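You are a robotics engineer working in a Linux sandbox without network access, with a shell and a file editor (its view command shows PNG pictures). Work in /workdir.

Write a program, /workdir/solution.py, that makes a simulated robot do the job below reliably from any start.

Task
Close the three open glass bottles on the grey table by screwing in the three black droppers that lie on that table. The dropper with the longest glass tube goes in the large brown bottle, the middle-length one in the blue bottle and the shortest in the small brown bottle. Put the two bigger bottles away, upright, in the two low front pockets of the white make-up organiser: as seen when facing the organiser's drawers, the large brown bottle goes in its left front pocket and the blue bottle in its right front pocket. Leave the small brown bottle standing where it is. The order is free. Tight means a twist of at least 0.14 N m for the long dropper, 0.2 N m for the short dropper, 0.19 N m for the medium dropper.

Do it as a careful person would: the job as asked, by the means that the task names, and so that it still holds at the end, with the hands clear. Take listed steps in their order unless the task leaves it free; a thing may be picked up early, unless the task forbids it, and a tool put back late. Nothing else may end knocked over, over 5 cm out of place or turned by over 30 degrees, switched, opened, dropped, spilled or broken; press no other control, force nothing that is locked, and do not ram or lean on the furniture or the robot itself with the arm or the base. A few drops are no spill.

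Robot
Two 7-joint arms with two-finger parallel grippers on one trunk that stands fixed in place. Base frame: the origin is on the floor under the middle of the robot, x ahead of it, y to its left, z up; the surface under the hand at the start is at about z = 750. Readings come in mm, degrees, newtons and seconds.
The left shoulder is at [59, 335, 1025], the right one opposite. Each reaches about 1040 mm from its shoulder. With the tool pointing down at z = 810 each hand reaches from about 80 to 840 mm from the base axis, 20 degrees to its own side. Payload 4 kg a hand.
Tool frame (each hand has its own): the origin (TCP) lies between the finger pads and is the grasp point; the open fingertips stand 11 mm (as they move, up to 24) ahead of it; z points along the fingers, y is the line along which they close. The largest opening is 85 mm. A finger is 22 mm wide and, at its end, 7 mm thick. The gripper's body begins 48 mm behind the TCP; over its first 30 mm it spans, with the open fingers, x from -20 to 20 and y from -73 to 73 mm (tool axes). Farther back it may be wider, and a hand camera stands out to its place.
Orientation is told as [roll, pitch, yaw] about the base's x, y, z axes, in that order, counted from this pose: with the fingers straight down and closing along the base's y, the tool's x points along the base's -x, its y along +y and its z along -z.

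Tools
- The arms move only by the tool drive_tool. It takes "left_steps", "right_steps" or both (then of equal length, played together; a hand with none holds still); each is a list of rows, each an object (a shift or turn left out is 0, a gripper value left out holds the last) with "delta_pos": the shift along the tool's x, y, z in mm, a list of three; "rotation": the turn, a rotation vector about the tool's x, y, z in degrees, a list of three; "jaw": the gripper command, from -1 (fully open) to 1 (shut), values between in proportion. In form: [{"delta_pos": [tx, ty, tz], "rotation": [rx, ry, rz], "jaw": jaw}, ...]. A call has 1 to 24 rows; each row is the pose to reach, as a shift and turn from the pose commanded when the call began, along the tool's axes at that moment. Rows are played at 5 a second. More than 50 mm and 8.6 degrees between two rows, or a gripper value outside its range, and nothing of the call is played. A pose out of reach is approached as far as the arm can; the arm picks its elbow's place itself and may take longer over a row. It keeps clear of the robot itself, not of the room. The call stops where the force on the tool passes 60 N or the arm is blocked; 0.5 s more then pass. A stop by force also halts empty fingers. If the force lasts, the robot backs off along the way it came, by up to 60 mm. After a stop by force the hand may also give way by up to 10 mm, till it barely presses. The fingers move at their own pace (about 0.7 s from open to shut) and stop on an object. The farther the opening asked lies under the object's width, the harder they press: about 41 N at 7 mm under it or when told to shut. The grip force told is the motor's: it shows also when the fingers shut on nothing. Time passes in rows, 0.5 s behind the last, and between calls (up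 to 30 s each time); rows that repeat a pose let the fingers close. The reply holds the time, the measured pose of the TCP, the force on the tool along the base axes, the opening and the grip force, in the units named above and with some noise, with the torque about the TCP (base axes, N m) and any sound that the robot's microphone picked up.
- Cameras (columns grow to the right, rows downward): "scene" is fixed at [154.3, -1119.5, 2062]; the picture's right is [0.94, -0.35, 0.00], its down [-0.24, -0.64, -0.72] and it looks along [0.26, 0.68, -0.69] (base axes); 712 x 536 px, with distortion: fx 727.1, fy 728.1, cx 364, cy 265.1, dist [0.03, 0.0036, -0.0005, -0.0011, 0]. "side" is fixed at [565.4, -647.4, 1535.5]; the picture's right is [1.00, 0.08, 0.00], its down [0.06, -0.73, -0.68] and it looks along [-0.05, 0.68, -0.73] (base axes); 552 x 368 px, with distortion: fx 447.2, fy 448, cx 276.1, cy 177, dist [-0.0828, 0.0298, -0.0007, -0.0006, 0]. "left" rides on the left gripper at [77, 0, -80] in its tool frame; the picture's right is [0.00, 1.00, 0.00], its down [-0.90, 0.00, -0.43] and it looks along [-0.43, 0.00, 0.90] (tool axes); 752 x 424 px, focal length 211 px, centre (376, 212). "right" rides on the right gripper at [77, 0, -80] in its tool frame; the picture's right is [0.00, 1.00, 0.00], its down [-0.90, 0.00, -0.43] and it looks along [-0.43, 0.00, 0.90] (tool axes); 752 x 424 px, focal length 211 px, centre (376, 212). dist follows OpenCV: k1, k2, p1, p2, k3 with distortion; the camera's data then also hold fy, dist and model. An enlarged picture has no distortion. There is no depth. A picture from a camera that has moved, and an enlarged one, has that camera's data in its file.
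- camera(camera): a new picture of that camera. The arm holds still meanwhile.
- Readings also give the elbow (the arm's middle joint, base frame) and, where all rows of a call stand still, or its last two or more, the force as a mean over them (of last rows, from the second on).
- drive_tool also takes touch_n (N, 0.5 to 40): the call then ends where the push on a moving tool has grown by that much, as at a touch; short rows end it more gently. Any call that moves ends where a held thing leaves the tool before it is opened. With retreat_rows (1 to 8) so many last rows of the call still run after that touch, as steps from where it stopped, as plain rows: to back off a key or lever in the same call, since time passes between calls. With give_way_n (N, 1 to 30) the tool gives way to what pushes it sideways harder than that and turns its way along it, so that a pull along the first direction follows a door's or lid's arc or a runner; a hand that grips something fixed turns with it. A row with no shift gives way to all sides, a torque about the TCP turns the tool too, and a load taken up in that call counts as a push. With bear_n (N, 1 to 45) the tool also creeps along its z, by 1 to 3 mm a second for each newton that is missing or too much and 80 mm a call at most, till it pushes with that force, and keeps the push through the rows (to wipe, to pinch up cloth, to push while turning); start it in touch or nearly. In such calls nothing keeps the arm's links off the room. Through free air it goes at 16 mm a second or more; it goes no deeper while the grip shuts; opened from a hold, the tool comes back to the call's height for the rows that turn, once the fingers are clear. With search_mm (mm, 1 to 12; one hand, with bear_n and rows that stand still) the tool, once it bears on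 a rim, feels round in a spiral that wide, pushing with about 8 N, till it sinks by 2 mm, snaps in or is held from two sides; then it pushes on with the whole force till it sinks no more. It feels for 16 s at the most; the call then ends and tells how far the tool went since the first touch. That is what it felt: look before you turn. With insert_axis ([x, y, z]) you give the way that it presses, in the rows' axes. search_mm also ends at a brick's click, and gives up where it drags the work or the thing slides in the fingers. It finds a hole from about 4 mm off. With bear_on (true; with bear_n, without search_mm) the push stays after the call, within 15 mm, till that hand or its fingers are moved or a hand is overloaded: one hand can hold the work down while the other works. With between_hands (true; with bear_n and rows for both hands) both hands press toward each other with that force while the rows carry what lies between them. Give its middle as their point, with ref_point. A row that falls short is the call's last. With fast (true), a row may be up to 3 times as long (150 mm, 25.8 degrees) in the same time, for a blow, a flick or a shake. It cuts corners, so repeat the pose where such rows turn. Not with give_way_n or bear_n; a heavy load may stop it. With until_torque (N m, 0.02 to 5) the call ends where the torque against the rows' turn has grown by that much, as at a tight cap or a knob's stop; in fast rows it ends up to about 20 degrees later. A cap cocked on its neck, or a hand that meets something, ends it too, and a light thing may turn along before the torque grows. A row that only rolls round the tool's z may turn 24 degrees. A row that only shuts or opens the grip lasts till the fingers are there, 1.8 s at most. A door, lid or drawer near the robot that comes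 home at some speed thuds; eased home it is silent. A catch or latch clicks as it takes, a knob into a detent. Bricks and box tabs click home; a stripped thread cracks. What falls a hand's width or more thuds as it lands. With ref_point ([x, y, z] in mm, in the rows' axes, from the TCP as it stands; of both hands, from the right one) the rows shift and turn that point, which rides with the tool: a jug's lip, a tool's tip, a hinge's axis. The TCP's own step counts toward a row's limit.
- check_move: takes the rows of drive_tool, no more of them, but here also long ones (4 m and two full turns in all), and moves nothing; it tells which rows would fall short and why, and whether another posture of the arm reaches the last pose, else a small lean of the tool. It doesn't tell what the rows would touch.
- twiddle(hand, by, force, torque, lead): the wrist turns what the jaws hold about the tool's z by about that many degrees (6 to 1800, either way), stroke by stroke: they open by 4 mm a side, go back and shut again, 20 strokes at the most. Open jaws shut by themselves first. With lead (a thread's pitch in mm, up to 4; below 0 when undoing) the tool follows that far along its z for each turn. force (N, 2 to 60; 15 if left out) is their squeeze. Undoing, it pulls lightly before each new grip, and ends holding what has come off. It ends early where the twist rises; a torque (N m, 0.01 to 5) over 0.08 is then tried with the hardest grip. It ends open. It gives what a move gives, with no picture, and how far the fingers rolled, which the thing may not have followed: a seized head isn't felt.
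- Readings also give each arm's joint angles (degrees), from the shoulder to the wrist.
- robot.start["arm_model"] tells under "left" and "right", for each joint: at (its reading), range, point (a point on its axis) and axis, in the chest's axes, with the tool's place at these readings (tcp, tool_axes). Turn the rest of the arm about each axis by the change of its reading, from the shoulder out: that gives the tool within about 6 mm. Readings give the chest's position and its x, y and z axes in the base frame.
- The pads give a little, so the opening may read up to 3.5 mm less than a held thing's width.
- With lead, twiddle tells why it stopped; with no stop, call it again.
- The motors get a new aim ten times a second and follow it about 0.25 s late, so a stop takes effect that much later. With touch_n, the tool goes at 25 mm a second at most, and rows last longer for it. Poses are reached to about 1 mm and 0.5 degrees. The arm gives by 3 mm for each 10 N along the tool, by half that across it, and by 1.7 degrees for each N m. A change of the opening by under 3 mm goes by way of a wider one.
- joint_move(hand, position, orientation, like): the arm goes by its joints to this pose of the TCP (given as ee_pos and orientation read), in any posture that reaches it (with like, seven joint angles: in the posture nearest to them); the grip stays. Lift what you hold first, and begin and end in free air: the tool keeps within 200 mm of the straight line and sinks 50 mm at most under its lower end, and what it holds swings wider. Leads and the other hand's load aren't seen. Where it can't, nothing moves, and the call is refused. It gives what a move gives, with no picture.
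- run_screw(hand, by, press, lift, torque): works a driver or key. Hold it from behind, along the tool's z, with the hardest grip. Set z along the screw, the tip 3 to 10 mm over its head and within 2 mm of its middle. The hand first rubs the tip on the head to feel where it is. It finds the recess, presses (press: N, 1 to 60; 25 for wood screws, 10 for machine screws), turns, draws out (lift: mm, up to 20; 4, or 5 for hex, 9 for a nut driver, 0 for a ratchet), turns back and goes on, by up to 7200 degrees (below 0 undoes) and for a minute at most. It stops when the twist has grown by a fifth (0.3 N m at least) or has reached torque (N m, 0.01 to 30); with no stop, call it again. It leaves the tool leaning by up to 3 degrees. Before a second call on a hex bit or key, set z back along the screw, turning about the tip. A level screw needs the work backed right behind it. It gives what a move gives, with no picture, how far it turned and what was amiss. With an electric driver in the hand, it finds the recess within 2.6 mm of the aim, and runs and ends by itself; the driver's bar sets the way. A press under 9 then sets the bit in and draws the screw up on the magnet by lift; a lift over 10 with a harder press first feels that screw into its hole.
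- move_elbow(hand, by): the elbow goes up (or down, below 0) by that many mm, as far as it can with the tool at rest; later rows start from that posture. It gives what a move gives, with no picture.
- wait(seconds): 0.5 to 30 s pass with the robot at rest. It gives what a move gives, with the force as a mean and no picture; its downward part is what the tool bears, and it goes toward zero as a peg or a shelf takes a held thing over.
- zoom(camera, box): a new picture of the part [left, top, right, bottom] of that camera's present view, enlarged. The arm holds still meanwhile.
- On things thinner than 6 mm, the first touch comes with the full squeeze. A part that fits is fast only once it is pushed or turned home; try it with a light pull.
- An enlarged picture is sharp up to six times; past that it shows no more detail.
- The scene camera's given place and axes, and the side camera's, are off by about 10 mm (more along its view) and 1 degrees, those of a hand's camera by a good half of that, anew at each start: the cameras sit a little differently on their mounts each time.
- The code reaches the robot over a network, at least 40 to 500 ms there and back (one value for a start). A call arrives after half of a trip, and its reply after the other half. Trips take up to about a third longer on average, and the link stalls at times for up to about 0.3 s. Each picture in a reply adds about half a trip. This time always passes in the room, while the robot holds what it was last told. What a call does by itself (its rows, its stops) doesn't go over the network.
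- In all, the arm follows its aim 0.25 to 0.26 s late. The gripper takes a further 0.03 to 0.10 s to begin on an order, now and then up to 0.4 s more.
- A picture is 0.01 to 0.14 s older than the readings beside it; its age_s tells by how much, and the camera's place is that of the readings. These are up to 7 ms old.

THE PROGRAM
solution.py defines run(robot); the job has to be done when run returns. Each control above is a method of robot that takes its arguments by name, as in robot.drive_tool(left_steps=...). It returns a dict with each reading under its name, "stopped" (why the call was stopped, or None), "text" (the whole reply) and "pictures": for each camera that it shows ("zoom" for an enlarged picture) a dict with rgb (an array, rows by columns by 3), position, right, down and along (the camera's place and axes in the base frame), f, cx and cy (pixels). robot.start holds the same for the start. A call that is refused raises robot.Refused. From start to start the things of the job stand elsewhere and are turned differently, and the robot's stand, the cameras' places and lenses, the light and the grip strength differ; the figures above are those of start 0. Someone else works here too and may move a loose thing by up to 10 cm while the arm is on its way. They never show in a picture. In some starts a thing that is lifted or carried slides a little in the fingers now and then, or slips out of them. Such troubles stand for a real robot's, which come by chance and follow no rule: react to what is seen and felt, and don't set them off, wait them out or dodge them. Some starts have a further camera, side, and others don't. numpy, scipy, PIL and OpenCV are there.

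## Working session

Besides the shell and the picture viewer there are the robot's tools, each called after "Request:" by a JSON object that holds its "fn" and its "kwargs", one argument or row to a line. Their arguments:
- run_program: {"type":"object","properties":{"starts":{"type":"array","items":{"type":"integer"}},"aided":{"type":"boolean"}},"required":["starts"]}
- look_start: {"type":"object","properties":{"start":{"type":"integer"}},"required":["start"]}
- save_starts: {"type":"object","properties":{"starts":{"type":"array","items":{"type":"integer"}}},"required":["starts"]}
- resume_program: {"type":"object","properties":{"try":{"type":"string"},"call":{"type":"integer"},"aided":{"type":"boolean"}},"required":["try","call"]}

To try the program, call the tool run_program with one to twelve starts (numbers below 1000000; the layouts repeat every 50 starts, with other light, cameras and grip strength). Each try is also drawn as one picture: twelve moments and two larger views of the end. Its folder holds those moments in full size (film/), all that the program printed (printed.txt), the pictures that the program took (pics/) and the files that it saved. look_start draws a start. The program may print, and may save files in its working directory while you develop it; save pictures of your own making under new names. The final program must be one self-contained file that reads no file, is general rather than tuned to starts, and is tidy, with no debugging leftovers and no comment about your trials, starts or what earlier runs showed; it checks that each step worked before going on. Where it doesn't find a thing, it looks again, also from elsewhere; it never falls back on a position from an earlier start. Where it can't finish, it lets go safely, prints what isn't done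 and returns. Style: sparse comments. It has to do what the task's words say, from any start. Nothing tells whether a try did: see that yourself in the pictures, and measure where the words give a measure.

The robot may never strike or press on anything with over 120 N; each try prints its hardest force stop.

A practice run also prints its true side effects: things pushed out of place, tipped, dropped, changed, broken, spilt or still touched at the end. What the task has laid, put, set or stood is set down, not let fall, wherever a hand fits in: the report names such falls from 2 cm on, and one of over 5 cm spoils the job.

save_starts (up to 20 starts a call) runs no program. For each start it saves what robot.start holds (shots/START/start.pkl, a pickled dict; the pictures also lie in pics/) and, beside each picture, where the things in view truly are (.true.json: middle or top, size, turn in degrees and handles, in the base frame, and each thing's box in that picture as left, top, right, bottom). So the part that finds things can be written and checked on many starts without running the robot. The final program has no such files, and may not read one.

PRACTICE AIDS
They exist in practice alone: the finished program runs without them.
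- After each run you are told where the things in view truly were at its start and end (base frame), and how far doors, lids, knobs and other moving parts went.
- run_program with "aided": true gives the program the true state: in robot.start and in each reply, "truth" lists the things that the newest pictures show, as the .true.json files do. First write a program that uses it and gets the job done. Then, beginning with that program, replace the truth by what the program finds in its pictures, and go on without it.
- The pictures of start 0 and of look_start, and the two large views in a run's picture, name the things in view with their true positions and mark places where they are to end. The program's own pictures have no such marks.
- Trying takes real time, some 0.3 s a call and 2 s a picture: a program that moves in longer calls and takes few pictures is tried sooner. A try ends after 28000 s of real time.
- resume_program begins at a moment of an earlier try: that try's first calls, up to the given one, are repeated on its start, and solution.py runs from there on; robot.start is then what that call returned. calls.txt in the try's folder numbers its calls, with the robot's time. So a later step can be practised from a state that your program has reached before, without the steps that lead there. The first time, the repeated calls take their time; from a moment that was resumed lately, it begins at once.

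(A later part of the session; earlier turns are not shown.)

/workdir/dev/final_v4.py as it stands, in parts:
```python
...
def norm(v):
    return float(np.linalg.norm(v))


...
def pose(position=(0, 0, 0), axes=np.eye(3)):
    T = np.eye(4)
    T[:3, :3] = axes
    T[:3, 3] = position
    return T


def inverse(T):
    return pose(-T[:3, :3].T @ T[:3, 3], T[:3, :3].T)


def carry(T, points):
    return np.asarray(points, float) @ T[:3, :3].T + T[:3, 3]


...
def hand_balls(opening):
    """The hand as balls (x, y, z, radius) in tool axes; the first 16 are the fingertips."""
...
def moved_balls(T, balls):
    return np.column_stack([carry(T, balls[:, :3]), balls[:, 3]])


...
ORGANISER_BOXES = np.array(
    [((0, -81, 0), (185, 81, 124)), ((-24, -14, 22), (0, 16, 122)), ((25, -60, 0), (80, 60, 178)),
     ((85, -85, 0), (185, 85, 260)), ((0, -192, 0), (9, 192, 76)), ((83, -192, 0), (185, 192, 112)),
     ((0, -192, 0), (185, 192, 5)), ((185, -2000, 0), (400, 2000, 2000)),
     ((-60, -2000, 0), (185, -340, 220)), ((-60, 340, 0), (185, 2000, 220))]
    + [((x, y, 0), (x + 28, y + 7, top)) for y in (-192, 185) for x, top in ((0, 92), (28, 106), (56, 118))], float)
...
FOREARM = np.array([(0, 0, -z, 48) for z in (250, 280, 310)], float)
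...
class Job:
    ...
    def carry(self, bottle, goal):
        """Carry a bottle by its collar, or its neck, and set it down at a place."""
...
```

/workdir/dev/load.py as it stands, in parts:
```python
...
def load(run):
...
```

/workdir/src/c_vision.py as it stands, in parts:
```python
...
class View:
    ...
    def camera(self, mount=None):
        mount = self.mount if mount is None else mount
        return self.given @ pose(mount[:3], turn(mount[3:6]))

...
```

```bash
cd /workdir; cat > solution.py <<'E'
def run(robot):
    for k in range(100):
        r = robot.wait(seconds=30)
        if k % 5 == 4:
            s = robot.camera(camera="scene")
            print(r.get("time"), [str(t)[:400] for t in s.get("truth", []) if "mirror" in str(t)][:1])
E
```

```text
(no output)
```

Request:
{"fn": "run_program", "kwargs": {
  "starts": [116],
  "aided": true
}}

```text
start 116: the program ran to its end; ended at 3124 s after 120 calls; force stops 0; side effects: none; picture: runs/044_start116/film.png
truly, at the start (base frame, mm): large dropper bottle middle [717.0, 156.0, 805.0], turned 135.0 degrees; lavender bottle middle [672.0, -117.0, 789.0], turned -67.0 degrees; slim dropper bottle middle [713.0, 58.0, 779.0], turned 164.0 degrees; organiser left front pocket top [859.0, 153.0, 757.0], turned -90.0 degrees; long dropper middle [546.0, 160.0, 758.0], turned -90.0 degrees; medium dropper middle [529.0, -180.0, 760.0], turned -90.0 degrees; short dropper middle [584.0, 15.0, 761.0], turned 165.0 degrees; perfume cap middle [864.0, 35.0, 909.0], turned -82.0 degrees
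truly, at the end (base frame, mm): large dropper bottle middle [717.0, 156.0, 805.0], turned 135.0 degrees; lavender bottle middle [672.0, -117.0, 789.0], turned -67.0 degrees; slim dropper bottle middle [713.0, 58.0, 779.0], turned 164.0 degrees; organiser left front pocket top [859.0, 153.0, 757.0], turned -90.0 degrees; long dropper middle [546.0, 160.0, 758.0], turned -90.0 degrees; medium dropper middle [529.0, -180.0, 760.0], turned -90.0 degrees; short dropper middle [584.0, 15.0, 761.0], turned 165.0 degrees; perfume cap middle [864.0, 35.0, 909.0], turned -82.0 degrees
155.3 []
311.4 []
467.5 []
623.7 []
779.8 []
935.9 []
1092.2 []
1248.4 []
1404.5 []
1560.5 []
1716.7 []
1873.4 []
2029.5 []
2185.6 []
2342.1 []
2498.1 []
2654.3 []
2810.7 []
2966.8 []
3122.8 []
```

```bash
cd /workdir; cp dev/final_v4.py solution.py
```

```text
(no output)
```

```bash
cd /workdir; python - <<'E'
from PIL import Image
import glob, numpy as np
for run in ('042_start116','044_start116'):
    fs=sorted(glob.glob(f'runs/{run}/film/*.png'))
    ims=[np.asarray(Image.open(f).convert('L'),float)[120:190,505:583] for f in fs]
    print(run,[ (f.split('_')[-1][:-4], round(float(np.abs((i-i.mean())-(ims[2]-ims[2].mean())).mean()),1)) for f,i in zip(fs,ims)])
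E
for d in runs/03[237]_* runs/042_*; do echo -n "$(basename $d):$(tail -1 $d/calls.txt | awk '{print int($2)}') "; done; echo
cat > solution.py <<'E'
def run(robot):
    for k in range(20):
        robot.wait(seconds=30)
E
```

```text
042_start116 [('0s', 1.6), ('61s', 0.4), ('121s', 0.0), ('183s', 0.4), ('270s', 0.2), ('384s', 0.4), ('479s', 0.2), ('662s', 0.3), ('910s', 0.4), ('1125s', 1.4), ('1317s', 2.9), ('1463s', 4.5)]
044_start116 [('0s', 0.0), ('156s', 0.0), ('312s', 0.0), ('531s', 1.6), ('780s', 0.0), ('1093s', 0.0), ('1499s', 1.6), ('1999s', 1.6), ('2343s', 0.0), ('2655s', 0.0), ('2967s', 1.6), ('3124s', 0.0)]
032_start30:980 032_start31:964 032_start32:916 032_start33:839 032_start34:982 032_start35:966 032_start36:1091 032_start37:1096 032_start38:1087 032_start39:1075 033_start40:1091 033_start41:953 033_start42:934 033_start43:976 033_start44:1057 033_start45:1222 033_start46:1023 033_start47:938 033_start48:1051 033_start49:982 037_start100:862 037_start101:922 037_start102:1004 037_start103:1074 037_start104:1100 037_start105:1048 037_start106:2725 037_start107:1069 037_start108:1260 037_start142:982 042_start109:866 042_start110:929 042_start111:1078 042_start112:913 042_start113:907 042_start114:1025 042_start115:852 042_start116:1463 042_start156:1055 042_start192:1002 
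```

Request:
{"fn": "resume_program", "kwargs": {
  "try": "042_start116",
  "call": 454,
  "aided": true
}}

```text
start 116: the program ran to its end; ended at 1629 s after 20 calls; force stops 0; side effects: none; picture: runs/045_start116/film.png
truly, at the start (base frame, mm): large dropper bottle middle [717.0, 156.0, 805.0], turned 135.0 degrees; lavender bottle middle [672.0, -117.0, 789.0], turned -67.0 degrees; slim dropper bottle middle [713.0, 58.0, 779.0], turned 164.0 degrees; organiser left front pocket top [859.0, 153.0, 757.0], turned -90.0 degrees; long dropper middle [546.0, 160.0, 758.0], turned -90.0 degrees; medium dropper middle [529.0, -180.0, 760.0], turned -90.0 degrees; short dropper middle [584.0, 15.0, 761.0], turned 165.0 degrees; perfume cap middle [864.0, 35.0, 909.0], turned -82.0 degrees
truly, at the end (base frame, mm): large dropper bottle middle [859.0, 156.0, 812.0], turned 135.0 degrees; lavender bottle middle [858.0, -119.0, 796.0], turned -70.0 degrees; slim dropper bottle middle [713.0, 58.0, 779.0], turned 164.0 degrees; organiser left front pocket top [859.0, 153.0, 757.0], turned -90.0 degrees; organiser right front pocket top [859.0, -116.0, 757.0], turned -90.0 degrees
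truly, parts that move: organiser lid turns from 0 (shut) to 67 (open) degrees: -0 at the start, -0 to -0 on the way, -0 at the end; organiser top drawer slides from 0 (shut) to 140 (open) mm: 0 at the start, 0 to 0 on the way, 0 at the end; swivel mirror turns from 0 (shut) to 180 (open) degrees: 124.1 at the start, 124.1 to 124.2 on the way, 124.2 at the end; organiser bottom drawer slides from 0 (shut) to 140 (open) mm: 0 at the start, 0 to 0 on the way, 0 at the end; oil pump slides from 0 (shut) to 15 (open) mm: -0 at the start, -0 to -0 on the way, -0 at the end
```

```bash
cd /workdir; cp dev/final_v4.py solution.py
```

```text
(no output)
```

```bash
cd /workdir; cat src/a_geom.py | sed -n 95,201p; cat src/e_plan.py; cat runs/042_start116/pics/533_zoom.json
```

```text
def slant(direction, lean, camera_up=False):
    """Tool axes: fingers lean from straight down toward a direction and close level."""
    R = turn([0, 0, direction]) @ turn([0, -lean, 0]) @ TOOL_DOWN
    return R @ turn([0, 0, 180]) if camera_up else R


def tool_at(point, axes, local):
    """The tool pose that puts a point given in tool axes on a point of the room."""
    return pose(np.asarray(point, float) - axes @ np.asarray(local, float), axes)


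def between(A, B, step=40.0, angle=7.0):
    shift, spin = B[:3, 3] - A[:3, 3], turn_of(B[:3, :3] @ A[:3, :3].T)
    n = int(max(norm(shift) / step, norm(spin) / angle)) + 1
    return [pose(A[:3, 3] + shift * k / n, turn(spin * k / n) @ A[:3, :3]) for k in range(1, n + 1)]


# ---------------------------------------------------------------- the robot's own shape

def finger_reach(opening):
    """How far the fingertips stand ahead of the TCP."""
    return np.sqrt(57.15 ** 2 - (opening / 2 - 5.2) ** 2) - 32.3


def hand_balls(opening):
    """The hand as balls (x, y, z, radius) in tool axes; the first 16 are the fingertips."""
    tip, half = finger_reach(opening), opening / 2
    balls = [(x, s * (half + 6), tip - back, 6.5) for s in (-1, 1) for x in (-5, 5) for back in (6, 15, 24, 33)]
    near = np.array([half + 22, tip - 50])
    far = np.array([53 + 0.13 * opening, -64 - 0.24 * opening])
    for s in (-1, 1):
        for x in (-8, 8):
            balls.append((x, s * (half + 9), tip - 45, 9))
            balls += [(x, s * y, z, 11) for y, z in np.linspace(near, far, 4)]
            balls.append((x, s * 42, -82, 11))
    balls += [(0, y, z, 18) for y in (-22, 0, 22) for z in (-68, -92)]
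    balls += [(26 * np.cos(a), 26 * np.sin(a), -114, 13) for a in np.arange(8) * np.pi / 4]
    balls += [(0, 0, z, 39) for z in (-140, -165, -190, -215)]
    balls += [(-45, y, z, 13) for y in (-5, 5) for z in (-95, -112)]
    balls += [(82, 0, -98, 19), (50, 0, -118, 7), (63, 0, -111, 7)]
    balls += [(x, y, -154, 15) for x in (45, 66) for y in (-36, -12, 12, 36)]
    return np.array(balls, float)


def moved_balls(T, balls):
    return np.column_stack([carry(T, balls[:, :3]), balls[:, 3]])


def ball_gap(a, b):
    if not len(a) or not len(b):
        return np.inf
    square = (a[:, :3] ** 2).sum(1)[:, None] + (b[:, :3] ** 2).sum(1) - 2 * a[:, :3] @ b[:, :3].T
    return float((np.sqrt(np.maximum(square, 0)) - a[:, 3:] - b[:, 3]).min())


class Arm:
    """Kinematics of one arm, from the model that the robot gives."""

    def __init__(self, start, hand):
        model = start["arm_model"][hand]
        chest = pose(start["chest position"], np.array(start["chest axes"]).T)
        self.hand = hand
        self.zero = np.array(model["at"], float)
        self.low, self.high = np.array(model["range"], float).T
        self.points = carry(chest, model["point"])
        self.axes = np.array([unit(chest[:3, :3] @ a) for a in model["axis"]])
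        self.tool = chest @ pose(model["tcp"], Rotation.from_matrix(np.array(model["tool_axes"]).T).as_matrix())
        self.skew = np.array([np.cross(np.eye(3), a) for a in self.axes])
        self.skew2 = self.skew @ self.skew

    def chain(self, q):
        a = np.radians(q - self.zero)[:, None, None]
        steps = np.eye(3) + np.sin(a) * self.skew + (1 - np.cos(a)) * self.skew2
        R, t = np.eye(3), np.zeros(3)
        points, axes = np.empty((7, 3)), np.empty((7, 3))
        for k in range(7):
            points[k], axes[k] = R @ self.points[k] + t, R @ self.axes[k]
            R = R @ steps[k]
            t = points[k] - R @ self.points[k]
        return pose(R @ self.tool[:3, 3] + t, R @ self.tool[:3, :3]), points, axes

    def solve(self, goal, q, rounds=30):
        """The joint angles nearest to q that reach the goal, or None."""
        q = np.array(q, float)
        for _ in range(rounds):
            T, points, axes = self.chain(q)
            spin = cv2.Rodrigues(goal[:3, :3] @ T[:3, :3].T)[0].ravel()
            error = np.concatenate([(goal[:3, 3] - T[:3, 3]) / 300, spin])
            if norm(error) < 2e-3:
                return q
            r = (T[:3, 3] - points) / 300
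            J = np.vstack([(axes[:, [1, 2, 0]] * r[:, [2, 0, 1]] - axes[:, [2, 0, 1]] * r[:, [1, 2, 0]]).T, axes.T])
            step = np.degrees(J.T @ np.linalg.solve(J @ J.T + 1e-3 * np.eye(6), error))
            q += step * min(1.0, 30 / np.abs(step).max())
        return None

    def slack(self, q):
        """Degrees to the nearest joint limit."""
        return float(np.minimum(q - self.low, self.high - q).min())

    def balls(self, q):
        T, points, _ = self.chain(q)
        upper = np.linspace(points[1], points[3], 8)[2:]
        lower = np.linspace(points[3], points[5], 7)[1:]
        wrist = carry(T, [(0, 0, -245), (0, 0, -280)])
        return np.column_stack([np.vstack([upper, lower, wrist]), [54] * 6 + [50] * 6 + [42, 48]])


# ---------------------------------------------------------------- planning the grasps

PICK_LEAN = 45.0
PICK_POINT = np.array([-3.9, 0.0, 26.1])  # where the middle of the collar's rim lies in the tool when picked
TURN_POINT = np.array([-7.0, 0.0, 26.5])  # the same while screwing
CARRY_POINT = np.array([-6.5, 0.0, 21.0])  # and while carrying
HOLD_POINT = np.array([0.0, 0.0, 10.0])  # where a held bottle's axis crosses the pads
LOOSE = 31.0  # opening that just clears a collar
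WIDE = 42.0  # opening with which a collar is approached
HOVER = 15.0  # from a tube's tip to the mouth while it is measured
ABOVE = 55.0  # so much higher, the tube is out of the holder's view
SAG = 32.0  # so far a carried bottle may slide in the fingers
SKIM = 18.0  # how high it is carried over the table
FOREARM = np.array([(0, 0, -z, 48) for z in (250, 280, 310)], float)

# Grasps of a lying collar; roll is round the collar, and point is the rim's place in the tool.
Grasp = collections.namedtuple("Grasp", "lean flipped roll point opening")
SLANTING = Grasp(PICK_LEAN, False, 0, PICK_POINT, WIDE)
FROM_TOP = [Grasp(0.0, flipped, roll, (8 if flipped else -8, 0, depth), opening)
            for roll, depth, opening in ((0, 14.5, WIDE), (0, 14.5, 33), (16, 20.5, 33), (-16, 20.5, 33))
            for flipped in (False, True)]
FALLEN = [Grasp(lean, False, roll, point, WIDE) for roll in (0, 20, -20)
          for lean, point in ((45.0, (-5, 0, 23)), (20.0, (-8, 0, 18)), (0.0, (-10, 0, 15)))]


class Station:
    """How one hand holds a standing bottle while the other turns its dropper."""

    def __init__(self, worker, hold, lean, first, stroke):
        self.worker, self.holder = worker, OTHER[worker]
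        self.hold, self.lean, self.first, self.stroke = hold, lean, first, stroke
        self.second = first - min(stroke, 50.0)
        self.back = -80 * heading(self.second)  # takes the worker out of the holder's way
        self.ease = self.holding = self.working = self.hover = None


def approach(T, back=65.0):
    """The way by which a slanting hand comes to a standing thing."""
    return between(shifted(T, 15 * UP - back * heading(bearing(T[:3, 2]))), T, step=17)


def from_above(path, room):
    """The path, begun from a height at which the hand is clear of any bottle."""
    rise = max(room.table + 165 - path[0][2, 3], 25)
    return between(shifted(path[0], (rise + 1) * UP), path[0], 30)[:-1] + path


def retreat(T):
    """The shift that draws a hand straight back."""
    return -70 * T[:3, 2]


def hold_path(foot, hold):
    direction, lean, height = hold
    return approach(tool_at(foot + height * UP, slant(direction, lean, True), HOLD_POINT))


def pick_path(head, grasp):
    rolled = turn(grasp.roll * head[:3, 2])
    T = tool_at(head[:3, 3], rolled @ slant(bearing(head[:3, 2]), grasp.lean, grasp.flipped), grasp.point)
    return [shifted(T, rolled @ (rise * UP)) for rise in (80, 55, 30, 8, 0)]


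def turn_pose(rim, direction, lean, point=TURN_POINT):
    return tool_at(rim, slant(direction, lean, True), point)


def upright(grip, rim, direction):
    """The pose in which a held dropper hangs straight down from this point."""
    axes = slant(direction, PICK_LEAN, True)
    axes = turn(np.degrees(np.cross(axes @ grip[:3, 2], -UP))) @ axes
    return tool_at(rim, axes, grip[:3, 3])


def swept(path, balls):
    return np.vstack([moved_balls(T, balls) for T in path])


def plan_pick(mover, hand, thing, head, grasp=SLANTING):
    """The first posture for picking up, or laying down, a thing with its head at this place, or None."""
    path = from_above(pick_path(head, grasp), mover.room)
    balls, other = swept(path, hand_balls(grasp.opening)), mover.body(OTHER[hand])
    if mover.room.gap(balls, [thing], table=False) < 4 or ball_gap(balls, other) < 30:
        return None
    plan = mover.plan(hand, path, other)
    return plan and plan[1][0]


def any_grasp(mover, thing, grasps):
    """The first hand and grasp with which a lying thing can be picked up, or None."""
    head = thing.collar(thing.place)
    for grasp, hand in itertools.product(grasps, sorted(HANDS, key=lambda h: -SIDE[h] * head[1, 3])):
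        if plan_pick(mover, hand, thing, head, grasp) is not None:
            return hand, grasp
    return None


def stations(mover, bottle, foot, worker):
    """Ways to close a bottle standing at foot, the roomiest first, judged by the hands alone."""
    room, holder, apart = mover.room, OTHER[worker], [bottle, bottle.dropper]
    rim = foot + (bottle.height - SKIRT) * UP
    working, holding = (np.vstack([hand_balls(width)[16:], FOREARM]) for width in (LOOSE, 2 * bottle.radius))
    directions = np.sort(np.arange(-30, 101, 10) * -SIDE[worker])
    rises = np.linspace(0, SKIRT + bottle.dropper.tube + HOVER + 5, 5)
    strokes = {}
    for lean in (45.0, 33.0):
        ways = [[turn_pose(rim, d, lean)] + [turn_pose(rim + rise * UP, d, PICK_LEAN, PICK_POINT) for rise in rises]
                for d in directions]
        balls = [swept(way, working) for way in ways]
        near = [norm(carry(way[0], FOREARM[-1, :3]) - mover.arms[worker].points[1]) < 715 for way in ways]
        strokes[lean] = balls, np.array([room.gap(b, apart) if ok else -1.0 for b, ok in zip(balls, near)])
    grips = {(65.0, 21.0), (70.0, 27.0)} if bottle.shoulder < 40 else {
        (lean, height) for lean in (70.0, 78.0) for height in (bottle.shoulder - 12, 0.5 * bottle.shoulder + 14)}
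    found = []
    for direction, grip in itertools.product(np.arange(-10, 91, 10) * -SIDE[holder], sorted(grips)):
        hold = (direction, *grip)
        path, coming = hold_path(foot, hold), hand_balls(2 * bottle.radius + 14)
        own = room.gap(swept(path, coming), [bottle], table=False)
        if own < 4 or room.gap(swept(path, coming[16:]), [bottle]) < 2:
            continue
        held = moved_balls(path[-1], holding)
        for lean, (balls, free) in strokes.items():
            gaps = np.minimum(free, [ball_gap(b, held) if f > 0 else -1 for b, f in zip(balls, free)])
            for count in (7, 6, 5, 4):
                for k in range(len(directions) - count + 1):
                    gap = min(gaps[k:k + count].min(), own)
                    if gap >= 4:
                        span = directions[k:k + count]
                        ease = (min(gap, 20) + 3 * count + lean / 10
                                - abs(abs(direction) - 45) / 15 - abs(abs(span.mean()) - 45) / 15)
                        found.append((ease, Station(worker, hold, lean, span.max(), 10.0 * (count - 1))))
    return sorted(found, key=lambda f: -f[0])


def plan_station(mover, bottle, foot, worker):
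    """The best station that both arms can take, or None."""
    rim, tube = foot + (bottle.height - SKIRT) * UP, bottle.dropper.tube
    holds, failed = {}, set()
    for ease, station in stations(mover, bottle, foot, worker):
        work = (station.lean, station.first, station.stroke)
        if work in failed:
            continue
        if station.hold not in holds:
            holds[station.hold] = mover.plan(station.holder, from_above(hold_path(foot, station.hold), mover.room))
        holding = holds[station.hold]
        if holding is None:
            continue
        high = rim + (SKIRT + tube + HOVER) * UP
        station.hover = high + ABOVE * UP
        path = [turn_pose(station.hover + shift, station.second, PICK_LEAN)
                for shift in (station.back, station.back / 2, 0, -ABOVE / 2 * UP)]
        coming = swept(path, np.vstack([hand_balls(WIDE), FOREARM]))
        path += [turn_pose(high, d, PICK_LEAN) for d in np.linspace(station.second, station.first, 4)]
        path += [turn_pose(at, station.first, PICK_LEAN) for at in np.linspace(high, rim, 4)[1:]]
        path += [turn_pose(rim, station.first - a, station.lean) for a in np.arange(0, station.stroke + 1, 10)]
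        working = mover.plan(worker, path, mover.body(station.holder, holding[1][-1], 2 * bottle.radius))
        if working is not None and mover.room.gap(coming, [bottle, bottle.dropper]) > 4:
            station.ease = ease - 2 * (working[0] + holding[0])
            station.holding, station.working = holding[1][0], working[1][0]
            return station
        failed.add(work)
    return None


def carry_ways(mover, bottle, hand, goal):
    """Ways to carry a bottle by its collar to a place, the roomiest first, as (grasp, corners, last pose)."""
    room, rise = mover.room, (bottle.height - SKIRT) * UP
    directions = np.arange(-48, 91, 6) * -SIDE[hand]

    def grasps(foot, opening, way):
        poses = [turn_pose(foot + rise, d, lean, CARRY_POINT) for d in directions for lean in (45.0, 30.0)]
        poses = [T for T in poses if norm(carry(T, FOREARM[-1, :3]) - mover.arms[hand].points[1]) < 720]
        return [(room.gap(swept(way(T), np.vstack([hand_balls(opening), FOREARM])), [bottle]), T) for T in poses]

    found = []
    ends = grasps(goal, LOOSE, lambda T: between(shifted(T, retreat(T)), T, 15))
    for (gap_a, A), (gap_b, B) in itertools.product(grasps(bottle.place[:3, 3], WIDE, approach), ends):
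        if min(gap_a, gap_b) > 2 and abs(A[2, 2] - B[2, 2]) < 0.01:
            swing = abs(wrap(bearing(A[:3, 2]) - bearing(B[:3, 2])))
            ease = min(gap_a, 20) + min(gap_b, 20) - swing / 15 - abs(bearing(B[:3, 2])) / 30 - 10 * abs(A[2, 2])
            found.append((ease, A, B))
    for _, A, B in sorted(found, key=lambda f: -f[0])[:25]:
        load = np.vstack([hand_balls(2 * COLLAR_RADIUS), FOREARM,
                          moved_balls(inverse(A), np.vstack([bottle.balls(), bottle.balls() - (0, 0, SAG, 0)]))])
        for corners in carry_corners(room, A, B, goal):
            if room.gap(swept(through(corners), load), [bottle], table=False) > 3:
                yield A, corners, B
                break


def carry_corners(room, A, B, goal):
    """Corners of ways from above one grasp to above another, the lowest way first."""
    inward = room.organiser[:3, 0]
    depth = (goal - room.organiser[:3, 3]) @ inward
    low, high, over = SKIM * UP, (SAG + 150) * UP, (SAG + 78) * UP
    before = shifted(B, -(depth + 48) * inward)
    last = [shifted(B, low)] if depth < 0 else [shifted(before, low), shifted(before, over), shifted(B, over)]
    yield [shifted(A, low)] + last
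    for back in (50, 100):
        yield [shifted(A, low), shifted(A, low - back * inward), shifted(last[0], -back * inward)] + last
    yield [shifted(A, low), shifted(A, high), shifted(B, high), last[-1]]


def through(corners):
    return corners[:1] + [T for a, b in zip(corners, corners[1:]) for T in between(a, b, 25)]


def plan_carry(mover, bottle, goal):
    """The hand, its first posture and its way for carrying a bottle to a place, or None."""
    for hand in sorted(HANDS, key=lambda h: -SIDE[h] * (goal[1] + bottle.place[1, 3])):
        for grasp, corners, end in carry_ways(mover, bottle, hand, goal):
            path = from_above(approach(grasp), mover.room) + through(corners + [end, shifted(end, retreat(end))])
            plan = mover.plan(hand, path, mover.body(OTHER[hand]))
            if plan is not None:
                return hand, plan[1][0], grasp, corners, end
    return None


def plan_setting(mover, hand, bottle, grip, spots):
    """The first posture and the last pose for standing a held bottle on one of these spots, or None."""
    balls = np.vstack([hand_balls(WIDE)[16:], FOREARM])
    for spot, direction in itertools.product(spots, (-40, -10, -70)):
        end = pose(spot) @ inverse(grip)
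        end = swung(end, spot, (SIDE[hand] * direction - bearing(end[:3, 2])) * UP)
        path = between(shifted(end, 50 * UP), end, 10) + between(end, shifted(end, retreat(end)), 20)
        plan = mover.room.gap(swept(path, balls), [bottle]) > 10 and mover.plan(hand, path, mover.body(OTHER[hand]))
        if plan:
            return plan[1][0], end
    return None


def free_spots(room, near, radius, apart):
    """Points of the table before the robot with so much room round them, the nearest first."""
    spots = [carry(room.organiser, (x, y, 0)) for x in range(-290, -69, 20) for y in range(-200, 241, 20)]
    spots = [p for p in spots if room.gap(np.array([(*p + z * UP, radius) for z in (10, 60)]), apart, table=False) > 0]
    return sorted(spots, key=lambda p: norm(p - near))
{"position": [704.4, 9.2, 879.8], "right": [0.9848, -0.1736, -0.0009], "down": [-0.1353, -0.7642, -0.6307], "along": [0.1088, 0.6212, -0.7761], "f": 507.8, "cx": 364.0, "cy": 120.5, "age_s": 0.03}
```

```bash
cd /workdir; cat > dev/t40.py <<'E'
import json,glob,sys,numpy as np
ns={}; exec(open('dev/final_v4.py').read(),ns); globals().update(ns)
CAM=np.array([[0,1,0],[-0.9,0,-0.43],[-0.43,0,0.9]],float); CAM/=np.linalg.norm(CAM,axis=1)[:,None]
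def tool_of(j):
    R=np.array([j['right'],j['down'],j['along']]).T@CAM
    return pose(np.array(j['position'])-R@np.array([77,0,-80.]),R)
if __name__=='__main__':
  org=pose((814,18.5,750))
  for f in sorted(glob.glob('runs/042_start116/pics/*.json'))[-16:]:
    j=json.load(open(f)); T=tool_of(j)
    b=np.vstack([moved_balls(T,hand_balls(25)),moved_balls(T,FOREARM)])
    p=carry(inverse(org),b[:,:3])[:,None]; B=ORGANISER_BOXES
    out=np.maximum(np.maximum(B[:,0]-p,p-B[:,1]),0); g=np.sqrt((out**2).sum(2))-b[:,3:]
    i,k=np.unravel_index(g.argmin(),g.shape)
    print(f[-14:],T[:3,3].round(0),T[:3,2].round(2),'gap',g.min().round(1),'ball',i,'box',k,'table',(b[16:,2]-b[16:,3]).min().round(1)-750)
E
python dev/t40.py
```

```text
/498_zoom.json [ 799. -124.  892.] [ 0.71  0.07 -0.71] gap 35.7 ball 8 box 10 table 142.20000000000005
/505_left.json [588.  34. 886.] [-0.19 -0.68 -0.71] gap 138.5 ball 38 box 1 table 128.0
/508_zoom.json [588.  34. 886.] [-0.19 -0.68 -0.71] gap 138.5 ball 38 box 1 table 128.0
/512_zoom.json [587.  34. 857.] [-0.19 -0.68 -0.71] gap 131.3 ball 38 box 1 table 99.10000000000002
523_right.json [702.   1. 890.] [ 0.16  0.89 -0.42] gap 60.8 ball 8 box 1 table 125.70000000000005
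/525_zoom.json [702.   1. 890.] [ 0.16  0.89 -0.42] gap 60.9 ball 8 box 1 table 125.70000000000005
/528_zoom.json [702.  -1. 786.] [ 0.16  0.89 -0.42] gap 54.1 ball 35 box 1 table 22.200000000000045
/533_zoom.json [711.  48. 776.] [ 0.16  0.89 -0.43] gap 29.1 ball 37 box 1 table 13.0
/536_zoom.json [711.  48. 776.] [ 0.16  0.89 -0.43] gap 29.3 ball 37 box 1 table 13.0
/539_zoom.json [711.  48. 776.] [ 0.16  0.89 -0.43] gap 29.4 ball 37 box 1 table 13.0
/542_zoom.json [711.  48. 776.] [ 0.16  0.89 -0.43] gap 29.4 ball 37 box 1 table 13.0
/733_left.json [473.  50. 982.] [ 0.74 -0.2  -0.64] gap 307.7 ball 4 box 1 table 230.39999999999998
/734_zoom.json [473.  50. 982.] [ 0.74 -0.2  -0.64] gap 307.7 ball 4 box 1 table 230.39999999999998
/735_zoom.json [473.  50. 982.] [ 0.74 -0.2  -0.64] gap 307.7 ball 4 box 1 table 230.39999999999998
/736_zoom.json [473.  50. 982.] [ 0.74 -0.2  -0.64] gap 307.7 ball 4 box 1 table 230.39999999999998
/737_zoom.json [473.  50. 982.] [ 0.74 -0.2  -0.64] gap 307.7 ball 4 box 1 table 230.39999999999998
```

View /workdir/runs/042_start116/pics/523_right.png

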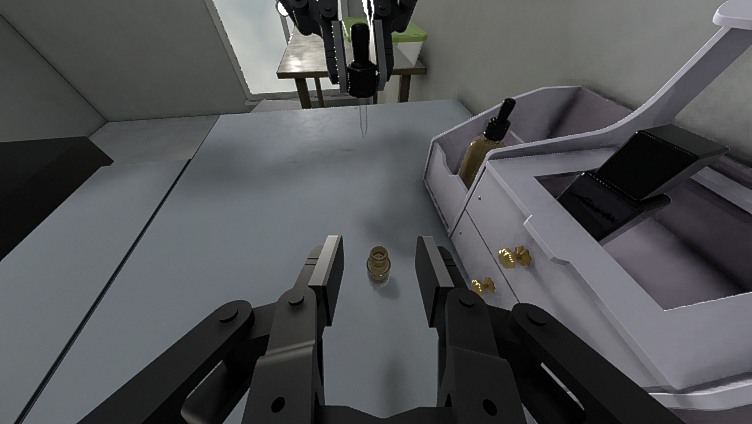

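```bash
cd /workdir; cat > solution.py <<'E'
def run(robot):
    for k in range(8):
        r = robot.wait(seconds=30)
        print(r["right_mean force"], r["right_ee_pos"], r["left_mean force"], r["left_ee_pos"])
E
```

```text
(no output)
```

Request:
{"fn": "resume_program", "kwargs": {
  "try": "042_start116",
  "call": 482,
  "aided": true
}}

```text
start 116: the program ran to its end; ended at 1325 s after 8 calls; force stops 0; side effects: bottle slim/cap is still touched; picture: runs/046_start116/film.png
truly, at the start (base frame, mm): large dropper bottle middle [717.0, 156.0, 805.0], turned 135.0 degrees; lavender bottle middle [672.0, -117.0, 789.0], turned -67.0 degrees; slim dropper bottle middle [713.0, 58.0, 779.0], turned 164.0 degrees; organiser left front pocket top [859.0, 153.0, 757.0], turned -90.0 degrees; long dropper middle [546.0, 160.0, 758.0], turned -90.0 degrees; medium dropper middle [529.0, -180.0, 760.0], turned -90.0 degrees; short dropper middle [584.0, 15.0, 761.0], turned 165.0 degrees; perfume cap middle [864.0, 35.0, 909.0], turned -82.0 degrees
truly, at the end (base frame, mm): large dropper bottle middle [859.0, 156.0, 812.0], turned 135.0 degrees; lavender bottle middle [858.0, -119.0, 796.0], turned -70.0 degrees; slim dropper bottle middle [713.0, 58.0, 779.0], turned 164.0 degrees; organiser left front pocket top [859.0, 153.0, 757.0], turned -90.0 degrees; short dropper middle [712.0, 135.0, 918.0], turned -66.0 degrees; long dropper middle [859.0, 156.0, 830.0], turned 85.0 degrees; perfume bottle middle [864.0, 35.0, 861.0], turned -82.0 degrees; organiser bottom drawer middle [896.0, 19.0, 773.0], slid to 0.0 (shut 0.0, open 140.0); perfume cap middle [864.0, 35.0, 909.0], turned -82.0 degrees; organiser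 top drawer middle [896.0, 19.0, 830.0], slid to 0.0 (shut 0.0, open 140.0); organiser lid middle [893.0, 19.0, 870.0], turned to -0.0 degrees (shut 0.0, open 67.0); make-up organiser middle [905.0, 18.0, 879.0], turned -90.0 degrees; medium dropper middle [858.0, -119.0, 814.0], turned -3.0 degrees; swivel mirror middle [946.0, 19.0, 988.0], turned to 124.2 degrees (shut 0.0, open 180.0)
truly, parts that move: organiser lid turns from 0 (shut) to 67 (open) degrees: -0 at the start, -0 to -0 on the way, -0 at the end; organiser top drawer slides from 0 (shut) to 140 (open) mm: 0 at the start, 0 to 0 on the way, 0 at the end; organiser bottom drawer slides from 0 (shut) to 140 (open) mm: 0 at the start, 0 to 0 on the way, 0 at the end; swivel mirror turns from 0 (shut) to 180 (open) degrees: 124.2 at the start, 124.2 to 124.2 on the way, 124.2 at the end
[-0.01, -0.02, 0.03] [711.1, 48.3, 775.8] [0.0, 0.01, -0.08] [712.5, 150.9, 938.2]
[0.02, -0.03, 0.03] [711.1, 48.3, 775.8] [0.0, 0.04, -0.11] [712.5, 150.9, 938.2]
[0.03, 0.01, 0.01] [711.1, 48.3, 775.8] [0.0, 0.02, -0.05] [712.5, 150.9, 938.2]
[0.09, 0.0, -0.01] [711.1, 48.3, 775.8] [0.01, -0.06, -0.05] [712.5, 151.0, 938.2]
[0.0, -0.05, 0.02] [711.1, 48.4, 775.8] [-0.01, 0.03, -0.07] [712.5, 151.0, 938.2]
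[-0.03, 0.0, -0.04] [711.1, 48.4, 775.8] [0.07, 0.04, -0.06] [712.5, 151.0, 938.2]
[-0.01, 0.05, -0.06] [711.1, 48.3, 775.8] [0.01, 0.02, -0.07] [712.5, 150.9, 938.2]
[-0.03, 0.02, 0.0] [711.1, 48.3, 775.8] [0.02, -0.06, -0.06] [712.5, 150.9, 938.2]
```

```bash
cd /workdir; cp dev/final_v4.py solution.py
```

```text
(no output)
```

```bash
cd /workdir; cat > solution.py <<'E'
import re
def run(robot):
    def show(tag):
        r = robot.wait(seconds=0.5)
        s = robot.camera(camera="right")
        m = [t for t in s.get("truth", []) if "mirror" in str(t)]
        print(tag, r["time"], re.findall(r"1[23]\d\.\d+", str(m))[:4], r["right_mean force"], r["left_mean force"], r["left_ee_pos"], r["left_orientation"])
    show("begin")
    robot.wait(seconds=30); robot.wait(seconds=30)
    show("long waits")
    for k in range(40):
        robot.wait(seconds=0.5)
    show("short waits")
    robot.drive_tool(left_steps=[{"jaw": 0.0}] * 3)
    show("worker open")
    for k in range(40):
        robot.wait(seconds=0.5)
    show("short waits")
    robot.drive_tool(left_steps=[{"delta_pos": [0, 0, -20 * k]} for k in range(1, 6)])
    show("worker back")
    for k in range(40):
        robot.wait(seconds=0.5)
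    show("short waits")
    robot.drive_tool(right_steps=[{"jaw": 0.1}] * 3)
    show("holder open")
    for k in range(40):
        robot.wait(seconds=0.5)
    show("short waits")
E
```

```text
(no output)
```

Request:
{"fn": "resume_program", "kwargs": {
  "try": "042_start116",
  "call": 600,
  "aided": true
}}

```text
start 116: the program ran to its end; ended at 1624 s after 183 calls; force stops 0; side effects: none; picture: runs/047_start116/film.png
truly, at the start (base frame, mm): large dropper bottle middle [717.0, 156.0, 805.0], turned 135.0 degrees; lavender bottle middle [672.0, -117.0, 789.0], turned -67.0 degrees; slim dropper bottle middle [713.0, 58.0, 779.0], turned 164.0 degrees; organiser left front pocket top [859.0, 153.0, 757.0], turned -90.0 degrees; long dropper middle [546.0, 160.0, 758.0], turned -90.0 degrees; medium dropper middle [529.0, -180.0, 760.0], turned -90.0 degrees; short dropper middle [584.0, 15.0, 761.0], turned 165.0 degrees; perfume cap middle [864.0, 35.0, 909.0], turned -82.0 degrees
truly, at the end (base frame, mm): large dropper bottle middle [859.0, 156.0, 812.0], turned 135.0 degrees; lavender bottle middle [858.0, -119.0, 796.0], turned -70.0 degrees; slim dropper bottle middle [713.0, 58.0, 779.0], turned 154.0 degrees; organiser left front pocket top [859.0, 153.0, 757.0], turned -90.0 degrees; short dropper middle [713.0, 58.0, 796.0], turned -115.0 degrees; perfume bottle middle [864.0, 35.0, 861.0], turned -82.0 degrees; long dropper middle [859.0, 156.0, 830.0], turned 85.0 degrees; organiser bottom drawer middle [896.0, 19.0, 773.0], slid to 0.0 (shut 0.0, open 140.0); organiser top drawer middle [896.0, 19.0, 830.0], slid to 0.0 (shut 0.0, open 140.0); perfume cap middle [864.0, 35.0, 909.0], turned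 -82.0 degrees; organiser lid middle [893.0, 19.0, 870.0], turned to -0.0 degrees (shut 0.0, open 67.0); make-up organiser middle [905.0, 18.0, 879.0], turned -90.0 degrees; medium dropper middle [858.0, -119.0, 814.0], turned -3.0 degrees; swivel mirror middle [946.0, 19.0, 988.0], turned to 124.2 degrees (shut 0.0, open 180.0)
truly, parts that move: organiser bottom drawer slides from 0 (shut) to 140 (open) mm: 0 at the start, 0 to 0 on the way, 0 at the end; organiser top drawer slides from 0 (shut) to 140 (open) mm: 0 at the start, 0 to 0 on the way, 0 at the end; organiser lid turns from 0 (shut) to 67 (open) degrees: -0 at the start, -0 to -0 on the way, -0 at the end; swivel mirror turns from 0 (shut) to 180 (open) degrees: 124.2 at the start, 124.2 to 124.2 on the way, 124.2 at the end
begin 1285.9 ['124.2'] [0.26, 0.36, -0.07] [-0.36, -0.21, -0.01] [708.6, 70.7, 818.4] [0.3, 45.0, 110.3]
long waits 1350.6 ['124.2'] [0.55, 0.19, -0.03] [-0.54, -0.16, -0.06] [708.5, 70.7, 818.4] [0.3, 45.0, 110.0]
short waits 1415.0 ['124.2'] [0.6, 0.41, -0.11] [-0.47, -0.31, -0.04] [708.4, 70.6, 818.4] [0.3, 45.0, 110.0]
worker open 1419.5 ['124.2'] [0.02, 0.11, -0.17] [-0.12, 0.05, -0.03] [708.4, 70.7, 818.4] [0.3, 45.0, 110.0]
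short waits 1484.7 ['124.2'] [0.06, 0.09, -0.1] [-0.11, 0.18, -0.11] [708.4, 70.6, 818.4] [0.3, 45.0, 110.0]
worker back 1489.2 ['124.2'] [0.02, 0.01, 0.09] [0.05, 0.24, 0.0] [684.8, 136.8, 889.0] [0.3, 45.0, 110.0]
short waits 1553.8 ['124.2'] [-0.1, -0.07, 0.08] [-0.28, -0.08, -0.05] [684.8, 136.8, 889.0] [0.3, 45.0, 110.0]
holder open 1558.1 ['124.2'] [-0.2, 0.07, -0.17] [-0.21, 0.05, 0.06] [684.8, 136.8, 889.0] [0.3, 45.0, 110.0]
short waits 1622.7 ['124.2'] [0.2, 0.0, 0.05] [-0.23, 0.05, 0.0] [684.8, 136.8, 889.0] [0.3, 45.0, 110.0]
```

```bash
cd /workdir; cp dev/final_v4.py solution.py
```

```text
(no output)
```

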